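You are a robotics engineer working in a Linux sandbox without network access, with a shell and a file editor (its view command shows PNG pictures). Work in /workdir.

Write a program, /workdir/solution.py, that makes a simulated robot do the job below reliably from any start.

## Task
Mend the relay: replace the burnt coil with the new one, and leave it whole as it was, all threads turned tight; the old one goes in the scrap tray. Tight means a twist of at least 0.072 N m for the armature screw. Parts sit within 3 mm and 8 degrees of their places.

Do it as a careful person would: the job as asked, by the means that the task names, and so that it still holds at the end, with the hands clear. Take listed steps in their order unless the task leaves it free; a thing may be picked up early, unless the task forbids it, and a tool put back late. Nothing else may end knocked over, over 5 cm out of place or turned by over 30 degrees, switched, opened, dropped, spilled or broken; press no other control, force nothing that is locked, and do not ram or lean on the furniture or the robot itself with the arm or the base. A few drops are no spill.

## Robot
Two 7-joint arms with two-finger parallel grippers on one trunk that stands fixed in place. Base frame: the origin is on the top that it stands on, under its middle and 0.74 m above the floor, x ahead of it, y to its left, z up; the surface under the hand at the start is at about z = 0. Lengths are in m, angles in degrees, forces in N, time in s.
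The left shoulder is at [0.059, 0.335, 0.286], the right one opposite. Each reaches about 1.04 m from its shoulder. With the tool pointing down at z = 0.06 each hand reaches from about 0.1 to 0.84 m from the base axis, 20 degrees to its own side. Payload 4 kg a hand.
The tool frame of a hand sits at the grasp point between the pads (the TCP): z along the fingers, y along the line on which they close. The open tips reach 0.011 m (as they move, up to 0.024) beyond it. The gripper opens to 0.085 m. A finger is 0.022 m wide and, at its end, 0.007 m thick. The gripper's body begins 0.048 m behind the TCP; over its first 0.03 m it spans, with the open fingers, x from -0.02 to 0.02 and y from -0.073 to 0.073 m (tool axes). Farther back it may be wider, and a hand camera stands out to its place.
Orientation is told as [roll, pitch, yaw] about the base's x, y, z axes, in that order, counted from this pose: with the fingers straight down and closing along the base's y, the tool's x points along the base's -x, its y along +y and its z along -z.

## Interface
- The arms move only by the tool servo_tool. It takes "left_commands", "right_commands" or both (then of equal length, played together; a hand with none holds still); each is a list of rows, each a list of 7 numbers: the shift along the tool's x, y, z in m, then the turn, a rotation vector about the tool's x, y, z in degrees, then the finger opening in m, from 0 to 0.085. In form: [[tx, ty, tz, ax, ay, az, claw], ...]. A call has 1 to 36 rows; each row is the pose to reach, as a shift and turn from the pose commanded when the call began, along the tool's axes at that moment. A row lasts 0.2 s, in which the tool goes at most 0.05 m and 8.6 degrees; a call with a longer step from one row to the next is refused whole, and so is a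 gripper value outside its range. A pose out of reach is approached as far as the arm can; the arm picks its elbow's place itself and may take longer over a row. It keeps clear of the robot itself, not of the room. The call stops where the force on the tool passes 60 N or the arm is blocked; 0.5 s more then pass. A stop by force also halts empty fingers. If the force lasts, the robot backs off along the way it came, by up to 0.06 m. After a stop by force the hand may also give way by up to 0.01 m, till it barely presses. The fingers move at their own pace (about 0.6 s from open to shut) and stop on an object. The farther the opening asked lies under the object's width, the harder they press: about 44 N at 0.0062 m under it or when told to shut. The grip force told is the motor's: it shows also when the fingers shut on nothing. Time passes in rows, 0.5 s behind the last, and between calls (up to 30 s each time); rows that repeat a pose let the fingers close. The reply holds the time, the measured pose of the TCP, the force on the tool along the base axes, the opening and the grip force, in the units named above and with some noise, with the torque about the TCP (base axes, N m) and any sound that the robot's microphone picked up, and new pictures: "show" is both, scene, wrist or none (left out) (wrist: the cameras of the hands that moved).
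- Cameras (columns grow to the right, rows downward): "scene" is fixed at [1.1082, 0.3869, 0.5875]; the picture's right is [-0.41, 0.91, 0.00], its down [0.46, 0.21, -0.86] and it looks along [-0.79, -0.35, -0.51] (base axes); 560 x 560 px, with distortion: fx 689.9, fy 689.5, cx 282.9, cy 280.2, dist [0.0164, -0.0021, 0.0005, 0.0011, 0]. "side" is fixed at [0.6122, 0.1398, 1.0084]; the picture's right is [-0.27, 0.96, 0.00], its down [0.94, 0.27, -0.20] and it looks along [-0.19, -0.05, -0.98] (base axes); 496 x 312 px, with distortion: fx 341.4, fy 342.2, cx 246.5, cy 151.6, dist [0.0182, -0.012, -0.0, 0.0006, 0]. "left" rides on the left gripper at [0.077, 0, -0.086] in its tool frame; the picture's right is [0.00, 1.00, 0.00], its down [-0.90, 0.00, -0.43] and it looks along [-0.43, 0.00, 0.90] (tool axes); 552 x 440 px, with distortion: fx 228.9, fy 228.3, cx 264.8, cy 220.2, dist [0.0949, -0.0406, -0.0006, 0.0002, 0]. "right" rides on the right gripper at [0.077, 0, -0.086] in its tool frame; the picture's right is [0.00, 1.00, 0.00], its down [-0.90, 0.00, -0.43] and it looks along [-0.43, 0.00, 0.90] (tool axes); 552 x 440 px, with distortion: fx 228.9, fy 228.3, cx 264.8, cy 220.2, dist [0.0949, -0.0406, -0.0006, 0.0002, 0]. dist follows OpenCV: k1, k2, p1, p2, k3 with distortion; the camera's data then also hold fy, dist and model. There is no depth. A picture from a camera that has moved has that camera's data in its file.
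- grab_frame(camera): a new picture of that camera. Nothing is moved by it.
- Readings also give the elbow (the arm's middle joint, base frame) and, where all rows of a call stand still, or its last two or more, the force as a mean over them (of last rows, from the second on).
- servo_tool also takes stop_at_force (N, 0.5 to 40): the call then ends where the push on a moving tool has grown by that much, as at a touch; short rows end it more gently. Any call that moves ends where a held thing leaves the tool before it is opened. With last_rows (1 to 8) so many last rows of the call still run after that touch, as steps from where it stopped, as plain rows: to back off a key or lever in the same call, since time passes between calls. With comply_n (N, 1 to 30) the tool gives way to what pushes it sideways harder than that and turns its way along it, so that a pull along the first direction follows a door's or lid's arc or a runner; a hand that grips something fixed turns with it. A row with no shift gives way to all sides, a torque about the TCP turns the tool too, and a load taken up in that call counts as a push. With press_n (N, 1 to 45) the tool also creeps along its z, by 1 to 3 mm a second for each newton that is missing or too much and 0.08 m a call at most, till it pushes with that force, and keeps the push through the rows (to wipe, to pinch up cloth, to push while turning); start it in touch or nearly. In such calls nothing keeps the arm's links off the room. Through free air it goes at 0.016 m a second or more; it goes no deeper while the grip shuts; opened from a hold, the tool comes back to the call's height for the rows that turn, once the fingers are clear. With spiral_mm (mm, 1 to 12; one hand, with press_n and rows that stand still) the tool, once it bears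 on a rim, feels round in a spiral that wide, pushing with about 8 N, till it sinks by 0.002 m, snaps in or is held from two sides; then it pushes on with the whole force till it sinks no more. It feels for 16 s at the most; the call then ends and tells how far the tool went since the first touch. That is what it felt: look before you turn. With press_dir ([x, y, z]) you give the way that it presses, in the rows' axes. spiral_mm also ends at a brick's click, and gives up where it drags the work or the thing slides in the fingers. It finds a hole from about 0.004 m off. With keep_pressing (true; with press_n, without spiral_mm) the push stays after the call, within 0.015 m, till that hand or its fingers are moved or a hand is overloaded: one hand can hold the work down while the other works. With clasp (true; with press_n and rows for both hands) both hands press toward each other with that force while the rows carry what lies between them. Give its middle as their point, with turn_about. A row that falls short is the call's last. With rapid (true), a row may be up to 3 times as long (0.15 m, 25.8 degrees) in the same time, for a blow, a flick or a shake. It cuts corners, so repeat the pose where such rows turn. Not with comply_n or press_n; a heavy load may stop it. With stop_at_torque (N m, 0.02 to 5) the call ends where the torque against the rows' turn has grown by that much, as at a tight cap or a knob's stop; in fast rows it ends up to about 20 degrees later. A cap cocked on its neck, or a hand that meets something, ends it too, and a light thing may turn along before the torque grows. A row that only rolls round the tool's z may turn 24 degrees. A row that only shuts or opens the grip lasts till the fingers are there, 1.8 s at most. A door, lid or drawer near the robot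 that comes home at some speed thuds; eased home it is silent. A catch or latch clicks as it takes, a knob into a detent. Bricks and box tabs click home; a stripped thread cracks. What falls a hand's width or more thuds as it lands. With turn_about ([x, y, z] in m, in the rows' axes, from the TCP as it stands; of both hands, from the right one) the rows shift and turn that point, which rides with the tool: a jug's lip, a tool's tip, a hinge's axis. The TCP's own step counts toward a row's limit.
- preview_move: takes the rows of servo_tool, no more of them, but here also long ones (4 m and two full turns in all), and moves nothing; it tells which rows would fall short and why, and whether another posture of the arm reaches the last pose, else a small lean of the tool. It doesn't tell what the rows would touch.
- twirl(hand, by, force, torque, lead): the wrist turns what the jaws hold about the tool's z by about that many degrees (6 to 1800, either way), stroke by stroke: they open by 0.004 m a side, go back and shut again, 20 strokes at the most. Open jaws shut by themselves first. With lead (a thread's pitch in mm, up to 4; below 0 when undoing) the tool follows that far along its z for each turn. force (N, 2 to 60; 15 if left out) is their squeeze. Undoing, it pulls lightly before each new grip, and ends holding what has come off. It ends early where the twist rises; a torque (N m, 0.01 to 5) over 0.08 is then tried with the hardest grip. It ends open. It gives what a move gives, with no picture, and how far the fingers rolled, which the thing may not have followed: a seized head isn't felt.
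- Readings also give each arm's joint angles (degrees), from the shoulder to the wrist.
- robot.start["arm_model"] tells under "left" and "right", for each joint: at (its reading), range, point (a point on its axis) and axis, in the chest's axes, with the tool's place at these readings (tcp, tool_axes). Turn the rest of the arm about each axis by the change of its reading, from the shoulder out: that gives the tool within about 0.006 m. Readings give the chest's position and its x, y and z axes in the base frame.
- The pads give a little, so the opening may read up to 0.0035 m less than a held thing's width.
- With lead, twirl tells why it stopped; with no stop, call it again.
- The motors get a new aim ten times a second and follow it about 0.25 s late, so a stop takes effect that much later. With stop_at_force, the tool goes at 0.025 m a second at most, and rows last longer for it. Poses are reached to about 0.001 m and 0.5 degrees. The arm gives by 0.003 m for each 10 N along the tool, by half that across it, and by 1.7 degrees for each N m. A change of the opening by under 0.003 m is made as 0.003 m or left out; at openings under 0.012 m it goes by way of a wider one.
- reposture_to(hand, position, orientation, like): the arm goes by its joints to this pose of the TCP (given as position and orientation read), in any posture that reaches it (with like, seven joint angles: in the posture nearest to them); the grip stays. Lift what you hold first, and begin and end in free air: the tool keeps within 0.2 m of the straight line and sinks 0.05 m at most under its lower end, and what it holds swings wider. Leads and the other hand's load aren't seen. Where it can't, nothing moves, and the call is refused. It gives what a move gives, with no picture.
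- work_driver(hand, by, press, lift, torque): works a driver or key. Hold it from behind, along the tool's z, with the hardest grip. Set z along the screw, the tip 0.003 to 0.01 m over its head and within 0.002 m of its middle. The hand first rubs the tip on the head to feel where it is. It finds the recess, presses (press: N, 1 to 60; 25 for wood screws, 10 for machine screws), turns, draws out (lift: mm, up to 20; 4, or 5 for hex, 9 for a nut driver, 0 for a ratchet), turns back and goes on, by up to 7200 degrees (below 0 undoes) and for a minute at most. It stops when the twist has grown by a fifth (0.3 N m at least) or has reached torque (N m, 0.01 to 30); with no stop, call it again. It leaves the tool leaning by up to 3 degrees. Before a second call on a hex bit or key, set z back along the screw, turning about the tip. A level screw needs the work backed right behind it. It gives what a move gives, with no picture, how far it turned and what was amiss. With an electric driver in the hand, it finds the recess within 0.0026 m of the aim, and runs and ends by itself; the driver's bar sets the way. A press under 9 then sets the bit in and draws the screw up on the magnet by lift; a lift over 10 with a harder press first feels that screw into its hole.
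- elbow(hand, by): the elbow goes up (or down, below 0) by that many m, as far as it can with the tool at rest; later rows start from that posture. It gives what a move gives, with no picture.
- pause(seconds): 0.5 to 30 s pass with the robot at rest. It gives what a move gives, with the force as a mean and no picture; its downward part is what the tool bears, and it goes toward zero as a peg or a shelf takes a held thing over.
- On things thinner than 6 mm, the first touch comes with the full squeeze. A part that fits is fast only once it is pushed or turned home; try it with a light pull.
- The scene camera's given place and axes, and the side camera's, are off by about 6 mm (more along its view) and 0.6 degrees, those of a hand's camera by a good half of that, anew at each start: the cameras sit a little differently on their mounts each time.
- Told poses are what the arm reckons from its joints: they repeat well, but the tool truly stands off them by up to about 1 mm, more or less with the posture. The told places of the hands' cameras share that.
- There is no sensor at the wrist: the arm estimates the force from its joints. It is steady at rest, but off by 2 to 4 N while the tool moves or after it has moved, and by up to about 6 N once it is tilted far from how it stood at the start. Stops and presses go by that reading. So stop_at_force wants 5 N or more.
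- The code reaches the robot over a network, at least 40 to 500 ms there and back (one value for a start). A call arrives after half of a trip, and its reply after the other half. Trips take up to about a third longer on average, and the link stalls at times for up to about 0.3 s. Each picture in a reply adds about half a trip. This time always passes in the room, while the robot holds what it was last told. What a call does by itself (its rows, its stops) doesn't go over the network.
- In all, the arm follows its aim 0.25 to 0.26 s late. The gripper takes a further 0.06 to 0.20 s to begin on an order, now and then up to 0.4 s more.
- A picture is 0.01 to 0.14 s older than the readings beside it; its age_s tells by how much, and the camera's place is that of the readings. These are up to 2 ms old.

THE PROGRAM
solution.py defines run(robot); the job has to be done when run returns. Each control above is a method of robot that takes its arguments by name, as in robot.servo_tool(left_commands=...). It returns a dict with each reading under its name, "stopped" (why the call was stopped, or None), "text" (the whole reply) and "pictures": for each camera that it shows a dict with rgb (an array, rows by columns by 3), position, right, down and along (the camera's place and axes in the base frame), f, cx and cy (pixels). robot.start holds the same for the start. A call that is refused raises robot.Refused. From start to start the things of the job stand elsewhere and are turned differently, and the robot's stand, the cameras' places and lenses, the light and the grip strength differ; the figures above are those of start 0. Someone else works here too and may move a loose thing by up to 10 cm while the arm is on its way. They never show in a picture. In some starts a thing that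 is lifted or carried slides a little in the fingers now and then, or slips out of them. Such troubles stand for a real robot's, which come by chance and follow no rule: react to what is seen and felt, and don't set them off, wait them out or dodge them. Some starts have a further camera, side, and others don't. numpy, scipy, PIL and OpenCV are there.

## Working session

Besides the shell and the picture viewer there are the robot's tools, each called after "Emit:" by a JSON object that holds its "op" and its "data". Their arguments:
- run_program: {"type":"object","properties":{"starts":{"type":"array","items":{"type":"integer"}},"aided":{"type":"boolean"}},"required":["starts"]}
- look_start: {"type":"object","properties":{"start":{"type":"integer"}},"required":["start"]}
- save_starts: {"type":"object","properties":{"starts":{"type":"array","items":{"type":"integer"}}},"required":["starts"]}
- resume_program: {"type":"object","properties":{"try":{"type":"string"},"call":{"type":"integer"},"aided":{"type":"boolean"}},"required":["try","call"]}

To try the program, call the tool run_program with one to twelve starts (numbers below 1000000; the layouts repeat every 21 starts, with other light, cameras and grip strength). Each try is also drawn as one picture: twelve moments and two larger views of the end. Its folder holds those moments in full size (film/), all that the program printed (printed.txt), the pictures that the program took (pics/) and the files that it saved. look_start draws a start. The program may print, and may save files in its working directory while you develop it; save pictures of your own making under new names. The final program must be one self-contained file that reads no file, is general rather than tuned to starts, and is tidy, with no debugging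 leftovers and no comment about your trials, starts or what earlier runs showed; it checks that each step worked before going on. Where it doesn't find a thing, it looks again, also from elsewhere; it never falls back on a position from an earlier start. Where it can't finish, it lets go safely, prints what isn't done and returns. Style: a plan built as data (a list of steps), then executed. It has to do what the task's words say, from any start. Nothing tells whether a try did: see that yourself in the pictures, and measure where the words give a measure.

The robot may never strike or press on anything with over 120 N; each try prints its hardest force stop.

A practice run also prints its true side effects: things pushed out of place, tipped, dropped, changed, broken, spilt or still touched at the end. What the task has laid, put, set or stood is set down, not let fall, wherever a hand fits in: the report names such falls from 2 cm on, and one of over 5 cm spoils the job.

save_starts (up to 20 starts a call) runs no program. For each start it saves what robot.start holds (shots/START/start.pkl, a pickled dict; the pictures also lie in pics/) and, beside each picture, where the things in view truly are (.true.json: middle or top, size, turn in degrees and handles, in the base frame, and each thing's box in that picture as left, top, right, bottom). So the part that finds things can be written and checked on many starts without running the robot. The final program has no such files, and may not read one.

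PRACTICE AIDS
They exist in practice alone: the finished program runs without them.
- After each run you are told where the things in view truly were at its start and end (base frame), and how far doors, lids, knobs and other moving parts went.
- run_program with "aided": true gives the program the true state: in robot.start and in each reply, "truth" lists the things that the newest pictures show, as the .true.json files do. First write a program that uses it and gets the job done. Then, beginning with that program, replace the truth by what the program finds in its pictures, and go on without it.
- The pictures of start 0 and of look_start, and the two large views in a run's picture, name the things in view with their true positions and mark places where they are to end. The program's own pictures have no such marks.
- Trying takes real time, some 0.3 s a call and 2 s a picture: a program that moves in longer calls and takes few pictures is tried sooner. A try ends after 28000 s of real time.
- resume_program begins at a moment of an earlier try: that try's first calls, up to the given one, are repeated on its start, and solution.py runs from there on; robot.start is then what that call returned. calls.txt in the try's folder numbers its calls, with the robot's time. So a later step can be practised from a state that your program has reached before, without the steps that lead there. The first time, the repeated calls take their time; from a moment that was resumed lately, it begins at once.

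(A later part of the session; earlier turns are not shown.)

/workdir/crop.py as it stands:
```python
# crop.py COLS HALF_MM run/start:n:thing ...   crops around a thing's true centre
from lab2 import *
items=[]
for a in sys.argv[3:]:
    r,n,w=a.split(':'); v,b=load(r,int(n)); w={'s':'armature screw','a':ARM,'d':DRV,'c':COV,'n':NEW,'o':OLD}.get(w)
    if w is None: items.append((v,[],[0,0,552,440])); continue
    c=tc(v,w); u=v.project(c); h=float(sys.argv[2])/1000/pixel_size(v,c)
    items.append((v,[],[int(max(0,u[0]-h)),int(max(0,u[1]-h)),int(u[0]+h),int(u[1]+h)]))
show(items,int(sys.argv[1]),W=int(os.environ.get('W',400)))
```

```bash
cd /workdir && W=150 ./lg 043/3 | grep -v "== " | tail -n +9 | grep -vE "match armature" | head -90
```

```text
[0 t0] AT cross screwdriver [0.243, 0.083, 0.015] yaw -11.0 tilt 0
[14 t850] close left True 0.0221 [-0.2, -2.0, 1.7] [0.1, 0.4, 96.4] q [14. 54. -1. 74. 0. 52. 69.]
[15 t852] INHAND relay armature left [-0.74 -0. 19.4] belief [-0.15 0. 18.5] yaw -83.0 tilt 180 z 0.018
[16 t853] spot armature [509.81 215.83 13.5] 90
[22 t867] lower armature -0.1 [509.5 209.5] q [13. 43. -2. 102. 2. 35. 73.] err [-0.56 -0.48 0.1] yaw 0.2 tilt 180/180
[23 t868] AT relay armature [0.51, 0.21, 0.007] yaw -90.0 tilt 180
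[39 t898] close left True 0.0697 [0.3, -1.0, 3.4] [-0.1, -30.3, 1.0] q [10. 43. -17. 132. 135. 32. 25.]
[40 t900] INHAND relay armature left [0.65 0.3 16.18] belief [0. 0. 15.87] yaw -89.0 tilt 180 z 0.019
[41 t901] spot armature [483.81 236.13 12.1] 180
[43 t909] REVIEW armature 011_review_hold [1.84 0.15 4.52] [-0.14 22.87 0.16] err [-0.19 -4.27 -1.12] yaw -0.2 tilt 68/90
[49 t922] lower armature -2.6 [490. 243.] q [-25. 51. -17. 107. 142. -38. -44.] err [-0.12 -3.74 -3.47] yaw -0.1 tilt 90/113
[50 t924] AT relay armature [0.49, 0.236, 0.011] yaw 0.0 tilt 90
[52 t926] search armature 012_release 0.74 [490.86 235.3 16.1] err [0.86 -0.7 5.1] yaw 0.3 tilt 76/90
[66 t970] close left True 0.0697 [-1.1, -1.1, 1.3] [-0.2, -29.9, 89.6] q [32. 51. 2. 96. 31. 53. 37.]
[67 t972] INHAND relay armature left [-0.66 -0.19 11.69] belief [-0.13 0. 10.35] yaw 0.0 tilt 90 z 0.023
[68 t973] spot armature [483.81 209.83 5.5] 180
[72 t988] lower armature 0.6 [489.5 218.6] q [-52. 80. -53. 101. -2. 38. 114.] err [-0.47 0.7 1.43] yaw 0.2 tilt 0/0
[73 t989] AT relay armature [0.489, 0.212, 0.007] yaw -2.0 tilt 0
[88 t1021] close left True 0.0221 [-2.2, -0.1, 0.9] [0.0, 0.1, 178.2] q [15. 41. -1. 108. 1. 31. -15.]
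[88 t1021] hole 021_pick 0.88 [0.4 0.2]
[95 t1030] match screw lost 023_find 0.40 d [-2.36 -0.16 0.] err [-205.82 91.83 -0.03] yaw -24.5 tilt 0/74
[95 t1030] match screw lost 023_find 0.34 d [-4.01 -2.9 0.] err [-200.93 104.42 3.4] yaw -25.0 tilt 104/74
[95 t1030] search screw 023_find 0.40 [464.18 205.83 3.97] err [-205.82 91.83 -0.03] yaw -24.5 tilt 0/74
[99 t1038] match screw lost 024_find 0.67 d [0.71 -0.43 0.] err [3.11 -1.38 -0.03] yaw -83.7 tilt 0/74
[99 t1038] match screw lost 024_find 0.65 d [-0.05 0.12 0.] err [0.28 3.06 3.4] yaw -10.0 tilt 104/74
[99 t1038] search screw 024_find 0.67 [673.11 112.62 3.97] err [3.11 -1.38 -0.03] yaw -83.7 tilt 0/74
[103 t1048] match screw lost 025_find 0.68 d [-2.45 1.91 0.] err [0.66 0.53 -0.03] yaw -68.6 tilt 0/74
[107 t1054] match screw loose 026_lay_screw 0.72 d [0.08 -0.02 0.] err [-0.69 1.02 -0.03] yaw -72.0 tilt 0/74
[107 t1054] match screw loose 026_lay_screw 0.67 d [-0.67 0.2 0.] err [-1.88 1.82 3.4] yaw 5.0 tilt 104/74
[107 t1054] search screw 026_lay_screw 0.72 [669.31 115.02 3.97] err [-0.69 1.02 -0.03] yaw -72.0 tilt 0/74
[111 t1067] match screw loose 027_pick 0.69 d [2.44 -1.38 0.] err [1.74 -0.36 -0.03] yaw -71.9 tilt 0/74
[112 t1072] match screw loose 028_pick 0.71 d [0.15 -0.41 0.] err [1.89 -0.77 -0.03] yaw -72.0 tilt 0/74
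[114 t1076] TROUBLE Retry the fingers met something on their way to the screw ['fit_armature:1750', 'replace_screw:1688', 'lift:1543', 'pick:1374']
[126 t1104] close left True 0.0221 [0.3, -0.2, 2.6] [0.0, 0.0, 178.4] q [16. 41. 0. 108. -0. 31. -14.]
[126 t1104] hole 031_pick 0.90 [0.4 0.1]
[133 t1114] match screw lost 033_find 0.65 d [0.03 -0.03 0.] err [0.34 1.09 -0.03] yaw -69.5 tilt 0/74
[133 t1114] match screw lost 033_find 0.63 d [0.02 -0.07 0.] err [-1.16 0.97 3.4] yaw 5.0 tilt 104/74
[133 t1114] search screw 033_find 0.65 [670.34 115.09 3.97] err [0.34 1.09 -0.03] yaw -69.5 tilt 0/74
[137 t1121] match screw lost 034_find 0.67 d [-0.01 -0.12 0.] err [0.33 0.96 -0.03] yaw -70.1 tilt 0/74
[141 t1126] match screw loose 035_lay_screw 0.72 d [0.02 -0.01 0.] err [0.08 0.3 -0.03] yaw -83.5 tilt 0/74
[141 t1126] match screw loose 035_lay_screw 0.66 d [1.75 -2.32 0.] err [-1.56 1.87 3.4] yaw -55.0 tilt 104/74
[141 t1126] search screw 035_lay_screw 0.72 [670.08 114.3 3.97] err [0.08 0.3 -0.03] yaw -83.5 tilt 0/74
[145 t1139] match screw loose 036_pick 0.58 d [0.69 1.53 0.] err [0.77 1.83 -0.03] yaw -83.1 tilt 0/74
[145 t1139] match screw loose 036_pick 0.66 d [0.7 -1.22 0.] err [1.78 -0.06 -0.03] yaw -84.2 tilt 0/74
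[145 t1139] match screw loose 036_pick 0.61 d [0.09 -0.16 0.] err [1.18 0.91 3.4] yaw 5.0 tilt 104/74
[145 t1139] search screw 036_pick 0.66 [671.78 113.94 3.97] err [1.78 -0.06 -0.03] yaw -84.2 tilt 0/74
[146 t1144] match screw loose 037_pick 0.69 d [-0.43 -0.79 0.] err [0.35 1.04 -0.03] yaw -68.3 tilt 0/74
[148 t1149] TROUBLE Retry the fingers met something on their way to the screw ['fit_armature:1750', 'replace_screw:1688', 'lift:1543', 'pick:1374']
[161 t1180] close left True 0.0221 [-3.4, -0.9, 4.0] [0.0, -0.1, 178.9] q [15. 41. -1. 108. 1. 32. -15.]
[161 t1180] hole 040_pick 0.89 [0.6 0.2]
[168 t1191] match screw lost 042_find 0.65 d [0.06 -0.08 0.] err [0.67 0.27 -0.03] yaw -70.4 tilt 0/74
[168 t1191] match screw lost 042_find 0.65 d [-3.46 -0.78 0.] err [-2.03 2.43 3.4] yaw -55.0 tilt 104/74
[168 t1191] search screw 042_find 0.65 [670.67 114.27 3.97] err [0.67 0.27 -0.03] yaw -70.4 tilt 0/74
[172 t1197] match screw lost 043_find 0.65 d [-0.16 1.06 0.] err [0.51 1.33 -0.03] yaw -70.3 tilt 0/74
[176 t1205] match screw lost 044_find 0.67 d [-0.17 -0.13 0.] err [0.5 0.14 -0.03] yaw -70.4 tilt 0/74
[180 t1211] match screw loose 045_lay_screw 0.73 d [0.05 -0.03 0.] err [0.25 0.3 -0.03] yaw -71.7 tilt 0/74
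[180 t1211] match screw loose 045_lay_screw 0.66 d [0.47 -1.5 0.] err [-1.63 1.88 3.4] yaw -55.0 tilt 104/74
[180 t1211] search screw 045_lay_screw 0.73 [670.25 114.3 3.97] err [0.25 0.3 -0.03] yaw -71.7 tilt 0/74
[184 t1224] match screw loose 046_pick 0.65 d [-0.26 1.09 0.] err [-0. 1.39 -0.03] yaw -71.7 tilt 0/74
[185 t1228] match screw loose 047_pick 0.71 d [-0.12 -1.16 0.] err [-0.12 0.23 -0.03] yaw -70.4 tilt 0/74
[191 t1238] match screw loose 048_pick 0.35 d [-11.86 -0.77 0.] err [-11.98 -0.54 -0.03] yaw -55.3 tilt 0/74
[191 t1238] match screw loose 048_pick 0.43 d [0. 0. 0.] err [-14.94 -1.93 -0.03] yaw 80.0 tilt 0/74
[191 t1238] match screw loose 048_pick 0.41 d [0. 0. 0.] err [-16.51 0.56 3.4] yaw -25.0 tilt 104/74
[191 t1238] search screw 048_pick 0.43 [655.06 112.07 3.97] err [-14.94 -1.93 -0.03] yaw 80.0 tilt 0/74
[191 t1238] TROUBLE Retry the screw is not where it was ['fit_armature:1750', 'replace_screw:1688', 'lift:1543', 'pick:1377', 'look:1352', 'follow:121
[208 t1281] close left True 0.0221 [-2.1, -1.9, 1.9] [-0.5, -0.4, 179.3] q [16. 41. 0. 107. 1. 32. -16.]
[208 t1281] hole 051_pick 0.88 [0.5 0.2]
[215 t1291] match screw lost 053_find 0.79 d [0.01 0. 0.] err [-0.84 0.21 -0.03] yaw 46.3 tilt 0/74
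[215 t1291] match screw lost 053_find 0.59 d [2.56 -3.8 0.] err [-1.38 -1.37 3.4] yaw 76.0 tilt 104/74
[215 t1291] search screw 053_find 0.79 [667.16 111.21 3.97] err [-0.84 0.21 -0.03] yaw 46.3 tilt 0/74
[219 t1298] match screw lost 054_find 0.76 d [0.2 0.43 0.] err [-0.64 0.64 -0.03] yaw 46.4 tilt 0/74
[223 t1304] match screw loose 055_lay_screw 0.82 d [-0. 0.02 0.] err [-0.37 -0.01 -0.03] yaw 45.7 tilt 0/74
[223 t1304] match screw loose 055_lay_screw 0.66 d [-0.77 1.63 0.] err [-3.6 0.7 3.4] yaw 46.0 tilt 104/74
[223 t1304] search screw 055_lay_screw 0.82 [667.63 110.99 3.97] err [-0.37 -0.01 -0.03] yaw 45.7 tilt 0/74
[227 t1318] match screw loose 056_pick 0.73 d [0.12 0.42 0.] err [-0.25 0.41 -0.03] yaw 45.6 tilt 0/74
[228 t1322] match screw loose 057_pick 0.76 d [-0.17 -0.61 0.] err [-0.41 -0.2 -0.03] yaw 45.1 tilt 0/74
[234 t1331] match screw loose 058_pick 0.48 d [1.57 -1.59 0.] err [1.16 -1.79 -0.03] yaw 44.2 tilt 0/74
[234 t1331] match screw loose 058_pick 0.49 d [-0.05 0.04 0.] err [3.18 -2.54 -0.03] yaw 46.8 tilt 0/74
[234 t1331] match screw loose 058_pick 0.42 d [-0.02 -0.01 0.] err [-0.68 -0.49 3.4] yaw 76.0 tilt 104/74
[234 t1331] search screw 058_pick 0.49 [671.18 108.46 3.97] err [3.18 -2.54 -0.03] yaw 46.8 tilt 0/74
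[235 t1339] close left True 0.0087 [-0.1, -1.5, 2.5] [0.4, -0.2, -30.4] q [21. 60. 4. 61. -4. 59. -167.]
[236 t1341] INHAND armature screw left [-11.11 0.14 22.44] belief [-12.74 0. 21.77] yaw -76.0 tilt 74 z 0.016
[240 t1359] search armature 059_replace_screw 0.57 [489.03 69.35 15.2] err [0.03 -142.65 8.2] yaw -88.9 tilt 180/0
[242 t1366] lower screw 65.1 [527.8 223.7] q [-24. 94. -76. 40. 21. 113. 114.] err [0.4 0.67 -1.71] yaw 14.1 tilt 69/4
[243 t1372] TEXT ['the left tool went since the first touch: [-0.0006, 0.0, -0.014]']
[243 t1372] STOPPED stopped in row 5 (left hand): it sank and bears again, or is held from two sides; the commanded pose is now the measured one
[243 t1372] press 8 {'spiral_mm': 4, 'press_dir': [-0.9354440308298675, 0.0043184024616900185, 0.35344846383164413]} [527.3 223.8 77.4] [-1.2, -1.2, 2
[243 t1372] TROUBLE Retry the screw does not go into the armature ['fit_armature:1750', 'replace_screw:1699']
[243 t1372] spot screw [556.12 179.83 2.17] 180
[247 t1383] lower screw 0.2 [537.9 180.1] q [-17. 68. -67. 94. 68. 68. 113.] err [1.64 0. -0.07] yaw 43.9 tilt 0/74
```

```bash
cd /workdir && W=170 ./lg 043/3 | grep -v "== " | awk -F'[][ ]' '$2>=236' | grep -vE "match |search screw" | head -40; W=400 ./py crop.py 3 25 043/3:26:s 043/3:28:s 043/3:48:s 043/3:58:s 043/3:59:f 043/3:60:f
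```

```text
[236 t1341] INHAND armature screw left [-11.11 0.14 22.44] belief [-12.74 0. 21.77] yaw -76.0 tilt 74 z 0.016
[240 t1359] search armature 059_replace_screw 0.57 [489.03 69.35 15.2] err [0.03 -142.65 8.2] yaw -88.9 tilt 180/0
[242 t1366] lower screw 65.1 [527.8 223.7] q [-24. 94. -76. 40. 21. 113. 114.] err [0.4 0.67 -1.71] yaw 14.1 tilt 69/4
[243 t1372] TEXT ['the left tool went since the first touch: [-0.0006, 0.0, -0.014]']
[243 t1372] STOPPED stopped in row 5 (left hand): it sank and bears again, or is held from two sides; the commanded pose is now the measured one
[243 t1372] press 8 {'spiral_mm': 4, 'press_dir': [-0.9354440308298675, 0.0043184024616900185, 0.35344846383164413]} [527.3 223.8 77.4] [-1.2, -1.2, 2.3]
[243 t1372] TROUBLE Retry the screw does not go into the armature ['fit_armature:1750', 'replace_screw:1699']
[243 t1372] spot screw [556.12 179.83 2.17] 180
[247 t1383] lower screw 0.2 [537.9 180.1] q [-17. 68. -67. 94. 68. 68. 113.] err [1.64 0. -0.07] yaw 43.9 tilt 0/74
[262 t1414] close left True 0.0221 [-0.2, -1.1, 2.3] [-0.2, 0.1, 179.7] q [16. 41. 0. 108. 0. 31. -15.]
[262 t1414] hole 063_pick 0.89 [0.5 0.3]
[280 t1452] TROUBLE Retry the screw is not where it was ['fit_armature:1750', 'replace_screw:1688', 'lift:1543', 'pick:1377', 'look:1352', 'follow:1216']
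[294 t1483] close left True 0.0221 [-1.3, -2.8, 1.3] [0.1, 0.1, -179.8] q [16. 41. 0. 108. -1. 31. -15.]
[294 t1483] hole 071_pick 0.90 [0.4 0.2]
[319 t1532] TROUBLE Retry the screw is not where it was ['fit_armature:1750', 'replace_screw:1688', 'lift:1543', 'pick:1377', 'look:1352', 'follow:1216']
[332 t1574] STOPPED stopped in row 8 (left hand): the held thing left the tool; the commanded pose is now the measured one
[333 t1575] close left True 0.0221 [0.5, -1.9, 1.8] [0.2, 0.1, -179.0] q [16. 41. 0. 108. -1. 31. -15.]
[333 t1575] hole 081_pick 0.89 [0.6 0.2]
[358 t1624] TROUBLE Retry the screw is not where it was ['fit_armature:1750', 'replace_screw:1688', 'lift:1543', 'pick:1377', 'look:1352', 'follow:1216']
[360 t1636] END {'coil': ([0.825, 0.22, 0.029], -122.0, 0), 'relay armature': ([0.489, 0.213, 0.007], 1.0, 0), 'armature screw': ([0.549, 0.18, 0.004], -44.0, 74), 'relay
```

View /workdir/m.png

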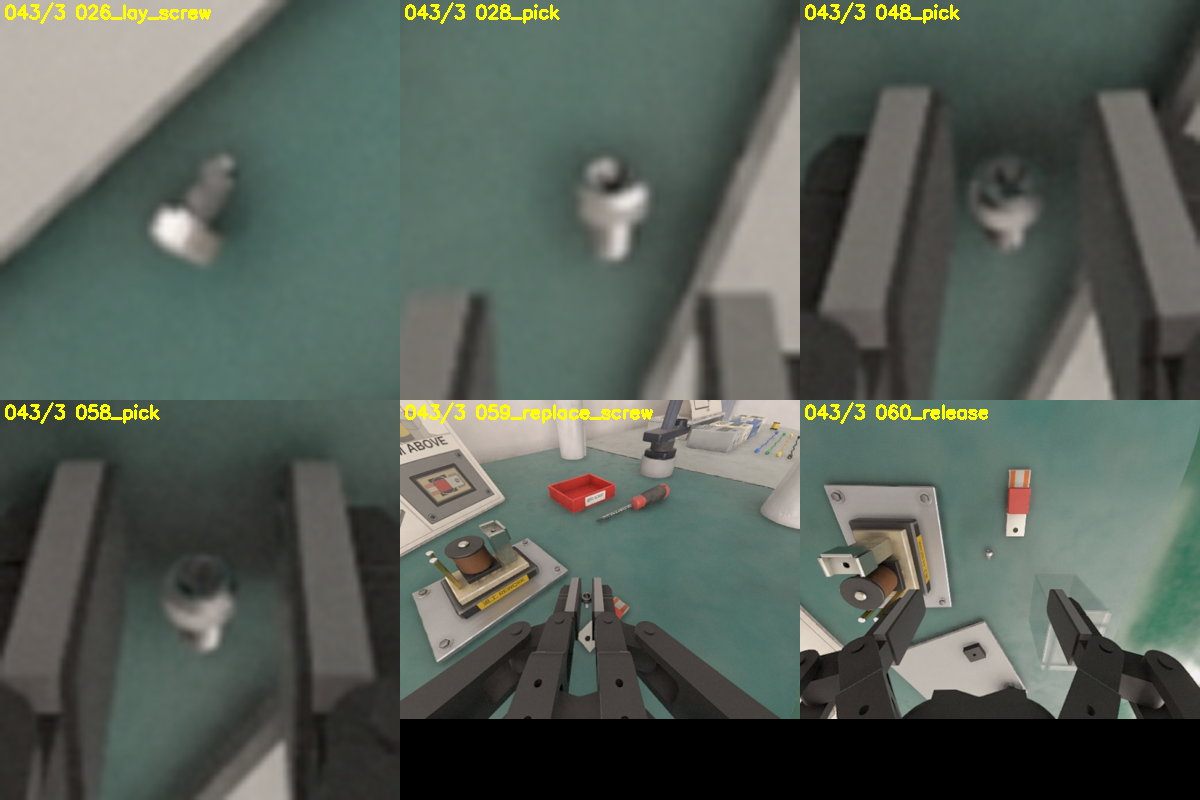

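```bash
cd /workdir && for d in runs/0[23]*; do f=$d/log.txt; [ -f $f ] || continue; grep -q "DROP" $f && continue; n=$(grep -c "INHAND relay armature" $f); s=$(grep -c "armature slipped" $f); a=$(grep -c "Slipped" $f); [ $n -gt 0 ] && echo "${d#runs/} armpicks $n armslips $s allslips $a $(grep -E 'SCREW' $f | tail -1 | cut -c1-60)"; done 2>/dev/null | column -c 200
```

```text
bash: column: command not found
```

```bash
cd /workdir && for d in runs/0[23]*; do f=$d/log.txt; [ -f $f ] || continue; grep -q "DROP" $f && continue; n=$(grep -c "INHAND relay armature" $f); s=$(grep -c "armature slipped" $f); a=$(grep -c "Slipped" $f); [ $n -gt 0 ] && echo -n "${d#runs/} p$n s$s all$a | "; done 2>/dev/null; echo; grep -h "TROUBLE Slipped" runs/0[23]*/log.txt | awk '{print $6,$7}' | sort | uniq -c; grep -l "armature slipped" runs/*/log.txt | while read f; do echo $f; grep -A6 "armature slipped" $f | grep -E "AT|SCREW|MOVED" | cut -c1-110; done
```

```text
024_start2 p2 s0 all0 | 025_start21 p2 s0 all0 | 025_start29 p1 s0 all0 | 025_start31 p1 s0 all0 | 025_start32 p2 s0 all0 | 025_start34 p2 s0 all0 | 027_start21 p1 s0 all0 | 028_start21 p1 s0 all0 | 029_start21 p1 s0 all0 | 030_start21 p1 s0 all0 | 031_start43 p2 s0 all0 | 031_start48 p2 s0 all0 | 031_start49 p11 s2 all2 | 031_start51 p2 s0 all0 | 031_start56 p4 s0 all0 | 031_start57 p2 s0 all0 | 031_start60 p4 s0 all0 | 031_start61 p12 s2 all9 | 032_start12 p22 s0 all0 | 032_start45 p1 s1 all1 | 032_start54 p4 s1 all2 | 032_start60 p2 s0 all0 | 032_start61 p2 s0 all3 | 033_start12 p1 s0 all0 | 034_start12 p1 s0 all0 | 035_start12 p2 s0 all0 | 035_start42 p2 s0 all2 | 035_start54 p2 s0 all0 | 035_start61 p2 s0 all2 | 039_start13 p1 s0 all0 | 039_start5 p1 s0 all0 | 039_start7 p1 s0 all0 | 039_start9 p1 s0 all0 | 
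      6 armature slipped
      5 cover slipped
     26 driver slipped
      3 new coil
runs/031_start49/log.txt
[354 t980] AT relay armature [0.48, 0.149, 0.007] yaw -156.0 tilt 0
[735 t1758] AT relay armature [0.51, 0.191, 0.007] yaw 172.0 tilt 0
runs/031_start61/log.txt
[689 t1889] AT relay armature [0.528, 0.18, 0.007] yaw 174.0 tilt 0
[761 t2060] AT relay armature [0.492, 0.182, 0.007] yaw -177.0 tilt 0
runs/032_start45/log.txt
[267 t706] AT relay armature [0.491, 0.165, 0.007] yaw -39.0 tilt 180
runs/032_start54/log.txt
[618 t1503] AT relay armature [0.39, 0.209, 0.007] yaw 180.0 tilt 0
```

```bash
cd /workdir && ./mk d_log.py && rm -rf /tmp/dev_bak_043 && cp -r dev /tmp/dev_bak_043 && df -h /workdir | tail -1 && du -sh runs
```

```text
2208 solution.py
smoke ok
/dev/vda        252G  5.7G   76G   7% /
4.1G	runs
```

Emit:
{"op": "run_program", "data": {"starts": [63,64,65,66,67,68,69,70,71,72], "aided": true}}

```text
start 63: the program ran to its end; ended at 1410 s after 589 calls; force stops 0; side effects: none; picture: runs/044_start63/film.png
truly, at the start (base frame, m): coil middle [0.709, 0.009, 0.029], turned -149.0 degrees; relay armature middle [0.452, 0.07, 0.084], turned 180.0 degrees; armature screw middle [0.425, 0.07, 0.077], turned 180.0 degrees; relay cover middle [0.45, 0.07, 0.06], turned 180.0 degrees; burnt coil middle [0.456, 0.07, 0.053], turned 180.0 degrees; scrap tray top [0.221, -0.025, 0.004], turned 161.0 degrees; leaflet middle [0.414, -0.254, 0.133], turned -177.0 degrees; scrap tray middle [0.221, -0.025, 0.015], turned 161.0 degrees; cross screwdriver middle [0.232, 0.132, 0.015], turned 0.0 degrees
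truly, at the end (base frame, m): coil middle [0.456, 0.07, 0.053], turned 180.0 degrees; relay armature middle [0.452, 0.07, 0.084], turned 180.0 degrees; armature screw middle [0.425, 0.07, 0.077], turned 120.0 degrees; relay cover middle [0.45, 0.07, 0.06], turned 180.0 degrees; burnt coil middle [0.235, -0.03, 0.025], turned 161.0 degrees; scrap tray top [0.221, -0.025, 0.004], turned 161.0 degrees; leaflet middle [0.414, -0.254, 0.133], turned -177.0 degrees
The relay is mended.
calls 589 time 1409.7

start 64: the program ran to its end; ended at 1824 s after 726 calls; force stops 0; side effects: none; picture: runs/044_start64/film.png
truly, at the start (base frame, m): coil middle [0.71, 0.095, 0.029], turned 120.0 degrees; relay armature middle [0.502, 0.07, 0.084], turned 180.0 degrees; armature screw middle [0.475, 0.07, 0.077], turned 180.0 degrees; relay cover middle [0.5, 0.07, 0.06], turned 180.0 degrees; burnt coil middle [0.506, 0.07, 0.053], turned 180.0 degrees; scrap tray top [0.178, 0.007, 0.004], turned 171.0 degrees; leaflet middle [0.401, -0.2, 0.133], turned 170.0 degrees; cross screwdriver middle [0.188, 0.196, 0.015], turned -14.0 degrees; scrap tray middle [0.178, 0.007, 0.015], turned 171.0 degrees
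truly, at the end (base frame, m): coil middle [0.506, 0.069, 0.053], turned -180.0 degrees; relay armature middle [0.502, 0.07, 0.083], turned 180.0 degrees; armature screw middle [0.475, 0.07, 0.077], turned 89.0 degrees; relay cover middle [0.5, 0.07, 0.06], turned 180.0 degrees; burnt coil middle [0.192, 0.004, 0.025], turned 171.0 degrees; scrap tray top [0.178, 0.007, 0.004], turned 171.0 degrees; leaflet middle [0.401, -0.2, 0.133], turned 170.0 degrees
The relay is mended.
calls 726 time 1824.2

start 65: the program ran to its end; ended at 1525 s after 619 calls; force stops 0; side effects: none; picture: runs/044_start65/film.png
truly, at the start (base frame, m): coil middle [0.681, 0.166, 0.021], turned 48.0 degrees; relay armature middle [0.502, 0.07, 0.084], turned 180.0 degrees; armature screw middle [0.475, 0.07, 0.077], turned 180.0 degrees; relay cover middle [0.5, 0.07, 0.06], turned 180.0 degrees; burnt coil middle [0.506, 0.07, 0.053], turned 180.0 degrees; scrap tray top [0.242, -0.063, 0.004], turned -178.0 degrees; leaflet middle [0.59, -0.188, 0.133], turned -177.0 degrees; scrap tray middle [0.242, -0.063, 0.015], turned -178.0 degrees; cross screwdriver middle [0.23, 0.053, 0.015], turned -6.0 degrees
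truly, at the end (base frame, m): coil middle [0.506, 0.07, 0.053], turned 0.0 degrees; relay armature middle [0.502, 0.069, 0.084], turned 180.0 degrees; armature screw middle [0.475, 0.07, 0.077], turned 114.0 degrees; relay cover middle [0.5, 0.07, 0.06], turned -180.0 degrees; burnt coil middle [0.256, -0.063, 0.025], turned -179.0 degrees; scrap tray top [0.242, -0.063, 0.004], turned -178.0 degrees; leaflet middle [0.59, -0.188, 0.133], turned -177.0 degrees
The relay is mended.
calls 619 time 1524.4

start 66: the program ran to its end; ended at 4817 s after 2235 calls; force stops 0; side effects: none; picture: runs/044_start66/film.png
truly, at the start (base frame, m): coil middle [0.825, 0.22, 0.029], turned -122.0 degrees; relay armature middle [0.552, 0.07, 0.084], turned 180.0 degrees; armature screw middle [0.525, 0.07, 0.077], turned 180.0 degrees; relay cover middle [0.55, 0.07, 0.06], turned 180.0 degrees; burnt coil middle [0.556, 0.07, 0.053], turned 180.0 degrees; scrap tray top [0.28, -0.044, 0.004], turned 174.0 degrees; leaflet middle [0.654, -0.182, 0.133], turned -161.0 degrees; scrap tray middle [0.28, -0.044, 0.015], turned 174.0 degrees; cross screwdriver middle [0.243, 0.083, 0.015], turned -11.0 degrees
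truly, at the end (base frame, m): coil middle [0.482, 0.275, 0.021], turned -136.0 degrees; relay armature middle [0.552, 0.07, 0.084], turned -180.0 degrees; armature screw middle [0.525, 0.07, 0.077], turned -180.0 degrees; relay cover middle [0.671, 0.285, 0.036], turned -180.0 degrees; burnt coil middle [0.556, 0.07, 0.053], turned 180.0 degrees; scrap tray top [0.28, -0.044, 0.004], turned 174.0 degrees; cross screwdriver middle [0.521, 0.247, 0.008], turned -119.0 degrees; kitting board middle [0.789, 0.126, 0.008], turned -156.0 degrees; leaflet middle [0.654, -0.182, 0.133], turned -161.0 degrees
Not done: put the screwdriver back; stand the new coil ready; take the armature off; put the burnt coil in the scrap tray; fit the new coil; put the armature on; tighten the armature screw; put the screwdriver back again; snap the cover on; take the hands clear
calls 2235 time 4816.8

start 67: the simulator could not run this start; take another

start 68: the program ran to its end; ended at 1684 s after 680 calls; force stops 0; side effects: none; picture: runs/044_start68/film.png
truly, at the start (base frame, m): coil middle [0.692, 0.152, 0.029], turned 61.0 degrees; relay armature middle [0.502, 0.12, 0.084], turned 180.0 degrees; armature screw middle [0.475, 0.12, 0.077], turned 180.0 degrees; relay cover middle [0.5, 0.12, 0.06], turned 180.0 degrees; burnt coil middle [0.506, 0.12, 0.053], turned 180.0 degrees; scrap tray top [0.229, -0.014, 0.004], turned -163.0 degrees; leaflet middle [0.63, -0.154, 0.133], turned 163.0 degrees; scrap tray middle [0.229, -0.014, 0.015], turned -163.0 degrees; kitting board middle [0.721, 0.184, 0.008], turned 178.0 degrees
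truly, at the end (base frame, m): coil middle [0.507, 0.12, 0.053], turned 1.0 degrees; relay armature middle [0.502, 0.12, 0.084], turned -180.0 degrees; armature screw middle [0.475, 0.12, 0.077], turned 35.0 degrees; relay cover middle [0.5, 0.12, 0.06], turned 180.0 degrees; burnt coil middle [0.244, -0.01, 0.025], turned -162.0 degrees; scrap tray top [0.229, -0.014, 0.004], turned -163.0 degrees; leaflet middle [0.63, -0.154, 0.133], turned 163.0 degrees
The relay is mended.
calls 680 time 1683.9

start 69: the program ran to its end; ended at 1890 s after 794 calls; force stops 0; side effects: none; picture: runs/044_start69/film.png
truly, at the start (base frame, m): coil middle [0.691, 0.05, 0.021], turned -112.0 degrees; relay armature middle [0.552, 0.07, 0.084], turned 180.0 degrees; armature screw middle [0.525, 0.07, 0.077], turned 180.0 degrees; relay cover middle [0.55, 0.07, 0.06], turned 180.0 degrees; burnt coil middle [0.556, 0.07, 0.053], turned 180.0 degrees; scrap tray top [0.232, 0.01, 0.004], turned -170.0 degrees; leaflet middle [0.436, -0.235, 0.133], turned -168.0 degrees; cross screwdriver middle [0.314, 0.207, 0.015], turned 15.0 degrees; scrap tray middle [0.232, 0.01, 0.015], turned -170.0 degrees
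truly, at the end (base frame, m): coil middle [0.556, 0.069, 0.053], turned -180.0 degrees; relay armature middle [0.552, 0.07, 0.084], turned 180.0 degrees; armature screw middle [0.525, 0.07, 0.077], turned -62.0 degrees; relay cover middle [0.55, 0.07, 0.06], turned -180.0 degrees; burnt coil middle [0.248, 0.012, 0.025], turned -170.0 degrees; scrap tray top [0.232, 0.01, 0.004], turned -170.0 degrees; leaflet middle [0.436, -0.235, 0.133], turned -168.0 degrees; cross screwdriver middle [0.314, 0.207, 0.015], turned 16.0 degrees
The relay is mended.
calls 794 time 1890.4

start 70: the program ran to its end; ended at 1517 s after 613 calls; force stops 0; side effects: none; picture: runs/044_start70/film.png
truly, at the start (base frame, m): coil middle [0.843, 0.182, 0.021], turned -175.0 degrees; relay armature middle [0.502, 0.07, 0.084], turned 180.0 degrees; armature screw middle [0.475, 0.07, 0.077], turned 180.0 degrees; relay cover middle [0.5, 0.07, 0.06], turned 180.0 degrees; burnt coil middle [0.506, 0.07, 0.053], turned 180.0 degrees; scrap tray top [0.329, -0.003, 0.004], turned 169.0 degrees; leaflet middle [0.46, -0.241, 0.133], turned -166.0 degrees; scrap tray middle [0.329, -0.003, 0.015], turned 169.0 degrees; cross screwdriver middle [0.228, 0.203, 0.015], turned -25.0 degrees
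truly, at the end (base frame, m): coil middle [0.506, 0.069, 0.053], turned -180.0 degrees; relay armature middle [0.502, 0.07, 0.084], turned 180.0 degrees; armature screw middle [0.475, 0.07, 0.077], turned 122.0 degrees; relay cover middle [0.5, 0.07, 0.06], turned 180.0 degrees; burnt coil middle [0.344, -0.006, 0.025], turned 169.0 degrees; scrap tray top [0.329, -0.003, 0.004], turned 169.0 degrees; leaflet middle [0.46, -0.241, 0.133], turned -166.0 degrees; cross screwdriver middle [0.227, 0.204, 0.015], turned -26.0 degrees
The relay is mended.
calls 613 time 1516.7

start 71: the program ran to its end; ended at 1634 s after 659 calls; force stops 0; side effects: none; picture: runs/044_start71/film.png
truly, at the start (base frame, m): coil middle [0.764, 0.204, 0.024], turned 30.0 degrees; relay armature middle [0.502, 0.07, 0.084], turned 180.0 degrees; armature screw middle [0.475, 0.07, 0.077], turned 180.0 degrees; relay cover middle [0.5, 0.07, 0.06], turned 180.0 degrees; burnt coil middle [0.506, 0.07, 0.053], turned 180.0 degrees; scrap tray top [0.238, -0.035, 0.004], turned 150.0 degrees; leaflet middle [0.572, -0.239, 0.133], turned -166.0 degrees; cross screwdriver middle [0.31, 0.224, 0.015], turned -34.0 degrees; scrap tray middle [0.238, -0.035, 0.015], turned 150.0 degrees
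truly, at the end (base frame, m): coil middle [0.506, 0.07, 0.053], turned 0.0 degrees; relay armature middle [0.502, 0.07, 0.084], turned 180.0 degrees; armature screw middle [0.475, 0.07, 0.077], turned -59.0 degrees; relay cover middle [0.5, 0.07, 0.06], turned 179.0 degrees; burnt coil middle [0.252, -0.042, 0.025], turned 150.0 degrees; scrap tray top [0.238, -0.035, 0.004], turned 150.0 degrees; leaflet middle [0.572, -0.239, 0.133], turned -166.0 degrees; cross screwdriver middle [0.31, 0.224, 0.015], turned -34.0 degrees
The relay is mended.
calls 659 time 1633.7

start 72: the program ran to its end; ended at 1817 s after 792 calls; force stops 0; side effects: none; picture: runs/044_start72/film.png
truly, at the start (base frame, m): coil middle [0.79, 0.258, 0.021], turned -97.0 degrees; relay armature middle [0.402, 0.07, 0.084], turned 180.0 degrees; armature screw middle [0.375, 0.07, 0.077], turned 180.0 degrees; relay cover middle [0.4, 0.07, 0.06], turned 180.0 degrees; burnt coil middle [0.406, 0.07, 0.053], turned 180.0 degrees; scrap tray top [0.14, 0.002, 0.004], turned 166.0 degrees; leaflet middle [0.406, -0.237, 0.133], turned -165.0 degrees; kitting board middle [0.68, 0.03, 0.008], turned 180.0 degrees; scrap tray middle [0.14, 0.002, 0.015], turned 166.0 degrees; cross screwdriver middle [0.167, 0.129, 0.015], turned -12.0 degrees
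truly, at the end (base frame, m): coil middle [0.407, 0.07, 0.053], turned -180.0 degrees; relay armature middle [0.402, 0.07, 0.084], turned 179.0 degrees; armature screw middle [0.375, 0.07, 0.077], turned -147.0 degrees; relay cover middle [0.4, 0.07, 0.06], turned 180.0 degrees; burnt coil middle [0.155, -0.002, 0.025], turned 165.0 degrees; scrap tray top [0.14, 0.002, 0.004], turned 166.0 degrees; leaflet middle [0.406, -0.237, 0.133], turned -165.0 degrees
The relay is mended.
calls 792 time 1817.2
```

```bash
cd /workdir && for s in 63 64 65 67 68 69 70 71 72; do echo "--- $s $(tail -1 runs/044_start$s/log.txt | cut -c1-20)"; grep -E "TROUBLE" runs/044_start$s/log.txt | cut -c1-125 | head -24; done
```

```text
--- 63 [589 t1410] END {'co
--- 64 [726 t1824] END {'co
[60 t213] TROUBLE Slipped the driver slipped from the right hand ['undo_screw:1981', 'fetch_driver:1838', 'travel:275', 'chec
[87 t285] TROUBLE Slipped the driver slipped from the right hand ['undo_screw:1981', 'fetch_driver:1838', 'travel:275', 'chec
[384 t1002] TROUBLE Slipped the new coil slipped from the left hand ['fit_coil:1651', 'bring:1418', 'hover:1409', 'carry:1405
[669 t1688] TROUBLE Slipped the driver slipped from the right hand ['return_driver:1916', 'travel:275', 'check_hold:210']
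--- 65 [619 t1524] END {'co
[242 t657] TROUBLE Slipped the new coil slipped from the left hand ['ready_coil:1573', 'set_aside:1564', 'set_down:1485', 'br
--- 67 
--- 68 [680 t1684] END {'co
[649 t1610] TROUBLE Retry the cover does not go onto the base ['fit_cover:1781']
--- 69 [794 t1890] END {'co
--- 70 [613 t1517] END {'co
--- 71 [659 t1634] END {'co
[24 t102] TROUBLE Retry the left hand fell short of its goal ['set_aside:1564', 'set_down:1485', 'bring:1418', 'hover:1409', 
[61 t205] TROUBLE Slipped the driver slipped from the right hand ['undo_screw:1981', 'fetch_driver:1837', 'rise:281', 'play:2
--- 72 [792 t1817] END {'co
[397 t931] TROUBLE Slipped the driver slipped from the right hand ['tighten_screw:1993', 'fetch_driver:1838', 'travel:275', 'tail: cannot open 'runs/044_start67/log.txt' for reading: No such file or directory
grep: runs/044_start67/log.txt: No such file or directory
```

```bash
cd /workdir && grep -E "TROUBLE|AT cross|MOVED cross" runs/044_start66/log.txt | cut -c1-150 | head -70
```

```text
[0 t0] AT cross screwdriver [0.243, 0.083, 0.015] yaw -11.0 tilt 0
[136 t352] AT cross screwdriver [0.238, 0.084, 0.015] yaw -12.0 tilt 0
[189 t460] TROUBLE Unscrew the screw still holds the armature ['set_aside:1563', 'lift:1556']
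[283 t655] AT cross screwdriver [0.239, 0.084, 0.015] yaw -11.0 tilt 0
[301 t691] TROUBLE Unscrew the screw still holds the armature ['set_aside:1563', 'lift:1556']
[404 t906] AT cross screwdriver [0.239, 0.081, 0.015] yaw -11.0 tilt 22
[422 t942] TROUBLE Unscrew the screw still holds the armature ['set_aside:1563', 'lift:1556']
[592 t1291] AT cross screwdriver [0.238, 0.083, 0.015] yaw -12.0 tilt 22
[613 t1332] TROUBLE Unscrew the screw still holds the armature ['set_aside:1563', 'lift:1556']
[627 t1363] TROUBLE Slipped the driver slipped from the right hand ['undo_screw:1981', 'fetch_driver:1837', 'rise:281', 'play:246', 'send:215', 'check
[628 t1364] AT cross screwdriver [0.235, 0.087, 0.015] yaw -13.0 tilt 0
[655 t1434] TROUBLE Slipped the driver slipped from the right hand ['undo_screw:1981', 'fetch_driver:1837', 'rise:281', 'play:246', 'send:215', 'check
[656 t1435] AT cross screwdriver [0.237, 0.084, 0.015] yaw -16.0 tilt 22
[785 t1727] AT cross screwdriver [0.235, 0.083, 0.015] yaw -12.0 tilt 22
[805 t1767] TROUBLE Unscrew the screw still holds the armature ['set_aside:1563', 'lift:1556']
[898 t1961] AT cross screwdriver [0.241, 0.082, 0.015] yaw -12.0 tilt 22
[916 t1997] TROUBLE Unscrew the screw still holds the armature ['set_aside:1563', 'lift:1556']
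[1099 t2372] AT cross screwdriver [0.24, 0.082, 0.015] yaw -12.0 tilt 22
[1121 t2414] TROUBLE Unscrew the screw still holds the armature ['set_aside:1563', 'lift:1556']
[1360 t2901] AT cross screwdriver [0.24, 0.081, 0.015] yaw -12.0 tilt 22
[1381 t2941] TROUBLE Unscrew the screw still holds the armature ['set_aside:1563', 'lift:1556']
[1411 t3005] TROUBLE Slipped the driver slipped from the left hand ['undo_screw:1982', 'strokes:1948', 'gauge_tip:1876', 'travel:275', 'check_hold:210
[1412 t3007] AT cross screwdriver [0.53, 0.147, 0.013] yaw -172.0 tilt 79
[1443 t3107] AT cross screwdriver [0.243, 0.084, 0.013] yaw -9.0 tilt 79
[1577 t3374] AT cross screwdriver [0.242, 0.087, 0.013] yaw -7.0 tilt 79
[1596 t3410] TROUBLE Unscrew the screw still holds the armature ['set_aside:1563', 'lift:1556']
[1697 t3625] TROUBLE Retry the right hand did not get hold of the driver ['return_driver:1906', 'hand_over:1818']
[1709 t3646] TROUBLE Retry the right hand did not get hold of the driver ['return_driver:1906', 'hand_over:1818']
[1722 t3667] TROUBLE Retry the right hand did not get hold of the driver ['return_driver:1906', 'hand_over:1818']
[1735 t3689] TROUBLE Retry the right hand did not get hold of the driver ['return_driver:1906', 'hand_over:1818']
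[1748 t3711] TROUBLE Retry the right hand did not get hold of the driver ['return_driver:1906', 'hand_over:1818']
[1750 t3715] TROUBLE Slipped the driver slipped from the left hand ['return_driver:1898', 'rise:281', 'play:246', 'send:215', 'check_hold:210']
[1751 t3716] AT cross screwdriver [0.452, 0.15, 0.009] yaw -111.0 tilt 163
[1777 t3780] AT cross screwdriver [0.242, 0.082, 0.008] yaw -9.0 tilt 157
[1802 t3847] TROUBLE Unscrew the screw still holds the armature ['set_aside:1563', 'lift:1556']
[1893 t4038] AT cross screwdriver [0.241, 0.083, 0.008] yaw -10.0 tilt 157
[1915 t4080] TROUBLE Unscrew the screw still holds the armature ['set_aside:1563', 'lift:1556']
[1935 t4126] TROUBLE Retry the left hand did not get hold of the driver ['undo_screw:1981', 'fetch_driver:1844', 'hand_over:1818']
[1945 t4150] AT cross screwdriver [0.243, 0.082, 0.008] yaw -9.0 tilt 157
[2164 t4581] TROUBLE Slipped the driver slipped from the left hand ['return_driver:1899', 'travel:275', 'check_hold:210']
[2165 t4583] AT cross screwdriver [0.521, 0.247, 0.008] yaw -119.0 tilt 157
[2200 t4705] TROUBLE Stuck the driver is nowhere to be seen ['return_driver:1909', 'find:1187']
```

```bash
cd /workdir && W=170 ./lg 044/66 60 190 | grep -vE "match|search| peek| side" | cut -c1-170; echo; W=170 ./lg 044/66 240 302 | grep -E "stroke|close|STOP|REVIEW|INHAND|TROUBLE|SCREW|TEXT"
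```

```text
[63 t199] hold 023_review_hold 0.65 err [-1.32 5.44 0.64] yaw -0.6 tilt 45/45
[70 t212] close left True 0.0291 [2.5, -0.2, 1.4] [42.1, 0.0, -171.8] q [-32. 19. -4. 132. -47. 56. 56.]
[71 t213] INHAND cross screwdriver left [0.55 4.23 71.5] belief [0. 0. 67.] yaw -81.0 tilt 45 z 0.127
[84 t245] tip 027 0.41 [-2.25 0.27 1.74] true 5.7
[97 t272] tip 032 0.42 [-2.41 -0.26 2.76] true 6.4
[111 t299] tip 037 0.43 [-1.5 0.34 3.16] true 6.3
[116 t306] == return_driver
[127 t330] close right True 0.0272 [-2.2, -0.8, -0.4] [0.3, -45.1, 98.2] q [41. 40. -7. 102. -75. 31. -62.]
[131 t340] SLIDE cross screwdriver right [17.18 -0.36 13.49] belief [20. -0. 14.56] yaw -11.0 tilt 1 z 0.136
[133 t344] hold 039_review_hold 0.51 err [2.07 -0.46 -1.96] yaw 0.6 tilt 0/1
[135 t350] lower driver 1.3 [221.07 87.29] q [69. 41. 0. 106. -1. 33. -80.] err [2.67 -0.66 -1.06] yaw 0.6 tilt 0/1
[136 t352] AT cross screwdriver [0.238, 0.084, 0.015] yaw -12.0 tilt 0
[138 t354] == ready_coil
[150 t382] close left True 0.0344 [1.8, 0.0, 1.2] [0.1, 26.2, 171.7] q [8. 61. -1. 61. 1. 32. -0.]
[151 t384] INHAND coil left [-5.08 -0.31 17.78] belief [-5.17 0. 16.96] yaw -121.0 tilt 0 z 0.041
[152 t385] spot new coil [500. 239.6 1.19] 45
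[159 t402] lower new coil 0.1 [497.4 241.4] q [-0. 37. -10. 132. 4. -14. 11.] err [0.02 -0.64 1.19] yaw -5.1 tilt 0/0
[160 t404] AT coil [0.5, 0.241, 0.021] yaw -130.0 tilt 0
[171 t424] == set_aside
[184 t453] close left True 0.022 [1.9, 1.4, 1.6] [-0.3, 0.1, 0.3] q [26. 45. -2. 78. 1. 57. 151.]
[185 t455] INHAND relay armature left [5.86 0.43 19.71] belief [4.97 0. 19.22] yaw 180.0 tilt 0 z 0.084
[187 t457] AT relay armature [0.552, 0.07, 0.084] yaw 180.0 tilt 0
[189 t460] TROUBLE Unscrew the screw still holds the armature ['set_aside:1563', 'lift:1556']
[189 t460] == recover
[190 t462] == undo_screw

[249 t582] side 066_strokes 0.95 h 85.4 u 2.2 true 0.084 0
[263 t609] side 071_strokes 0.95 h 85.4 u 2.2 true 0.084 0
[274 t633] close right True 0.0276 [1.1, -2.9, -0.7] [0.0, -45.2, 98.2] q [41. 40. -7. 102. -76. 31. -62.]
[296 t684] close left True 0.022 [0.6, 1.0, 1.9] [0.1, -0.2, 0.1] q [26. 45. -3. 78. 2. 57. 151.]
[297 t686] INHAND relay armature left [6.77 0.28 20.38] belief [5.93 0. 19.79] yaw 180.0 tilt 0 z 0.084
[301 t691] TROUBLE Unscrew the screw still holds the armature ['set_aside:1563', 'lift:1556']
```

```bash
cd /workdir && grep -E " side | measure |calibrate| tip " runs/044_start66/log.txt | head -24 | cut -c1-140; for s in 63 64 65 68 69 70 71 72; do echo "$s: $(grep -E ' side ' runs/044_start$s/log.txt | awk '{print $9}' | sort -n | awk '{a[NR]=$1} END{print a[1],a[int(NR/2)],a[NR]}')  $(grep ' measure right' runs/044_start$s/log.txt | cut -c1-120)"; done; W=400 ./py crop.py 3 18 044/66:28:s 044/66:33:s 044/63:28:s
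```

```text
[13 t56]  calibrate 0.60
[13 t56]  measure left [549.87  69.64   0.28] 0.05 offset [0. 0. 0.]
[37 t134]  calibrate 0.69
[37 t134]  measure left [549.8   69.6    1.19] 0.08 offset [0. 0. 0.]
[45 t163]  calibrate 0.91
[45 t163]  measure right [549.8   69.6    1.19] 0.08 offset [ 0.53 -0.29 -1.29]
[84 t245]  tip 027 0.41 [-2.25  0.27  1.74] true 5.7
[88 t251]  side 028_strokes 0.94 h 85.5 u 2.2 true 0.084 0
[97 t272]  tip 032 0.42 [-2.41 -0.26  2.76] true 6.4
[102 t278]  side 033_strokes 0.94 h 85.5 u 2.3 true 0.084 0
[111 t299]  tip 037 0.43 [-1.5   0.34  3.16] true 6.3
[116 t306]  side 038_strokes 0.94 h 85.5 u 2.3 true 0.084 0
[166 t414]  tabs 047_ready_coil 0.030 true side 0
[170 t423]  tabs 048_ready_coil 0.438 true side 90
[230 t548]  tip 060 0.38 [-1.58  0.66  2.61] true 5.6
[235 t554]  side 061_strokes 0.95 h 85.4 u 2.2 true 0.084 0
[244 t575]  tip 065 0.39 [-1.56 -0.05  2.83] true 6.4
[249 t582]  side 066_strokes 0.95 h 85.4 u 2.2 true 0.084 0
[258 t602]  tip 070 0.39 [-1.77 -0.43  3.31] true 5.8
[263 t609]  side 071_strokes 0.95 h 85.4 u 2.2 true 0.084 0
[339 t775]  tip 085 0.39 [ 0.36 -0.04 -1.71] true 1.8
[342 t779]  side 086_strokes 0.93 h 85.6 u 2.2 true 0.084 0
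[351 t800]  tip 090 0.38 [ 2.61 -1.88 -1.59] true 1.2
[365 t828]  tip 095 0.38 [-0.18 -0.93 -3.33] true -0.6
63: -0.9 -0.6   [45 t170]  measure right [450.09  70.34   0.13] 0.11 offset [-0.7  -0.58 -0.43]
64: -0.2 0.0 0.5  [46 t181]  measure right [500.19  69.62   0.17] 0.06 offset [-0.33  0.85 -0.06]
65: -1.3 -0.9   [45 t189]  measure right [500.7   70.65   0.51] 0.15 offset [-0.15 -0.19 -0.39]
68: -0.3 0.0 0.3  [44 t187]  measure right [500.07 120.22   0.5 ] 0.23 offset [-0.11  0.39  0.45]
69: -1.0 -0.8   [45 t175]  measure right [550.6   69.45   0.99] -0.22 offset [-0.24  0.09 -0.71]
70: -0.2 0.1 0.2  [43 t170]  measure right [500.47  70.48   1.37] 0.17 offset [-0.08 -1.16 -1.51]
71: -0.5 -0.3 0.0  [48 t175]  measure right [499.43  69.93   0.59] 0.05 offset [ 0.19 -0.14 -0.66]
72: -1.0 -0.6   [43 t161]  measure right [399.52  70.39  -0.29] 0.18 offset [-0.43 -0.17  0.24]
```

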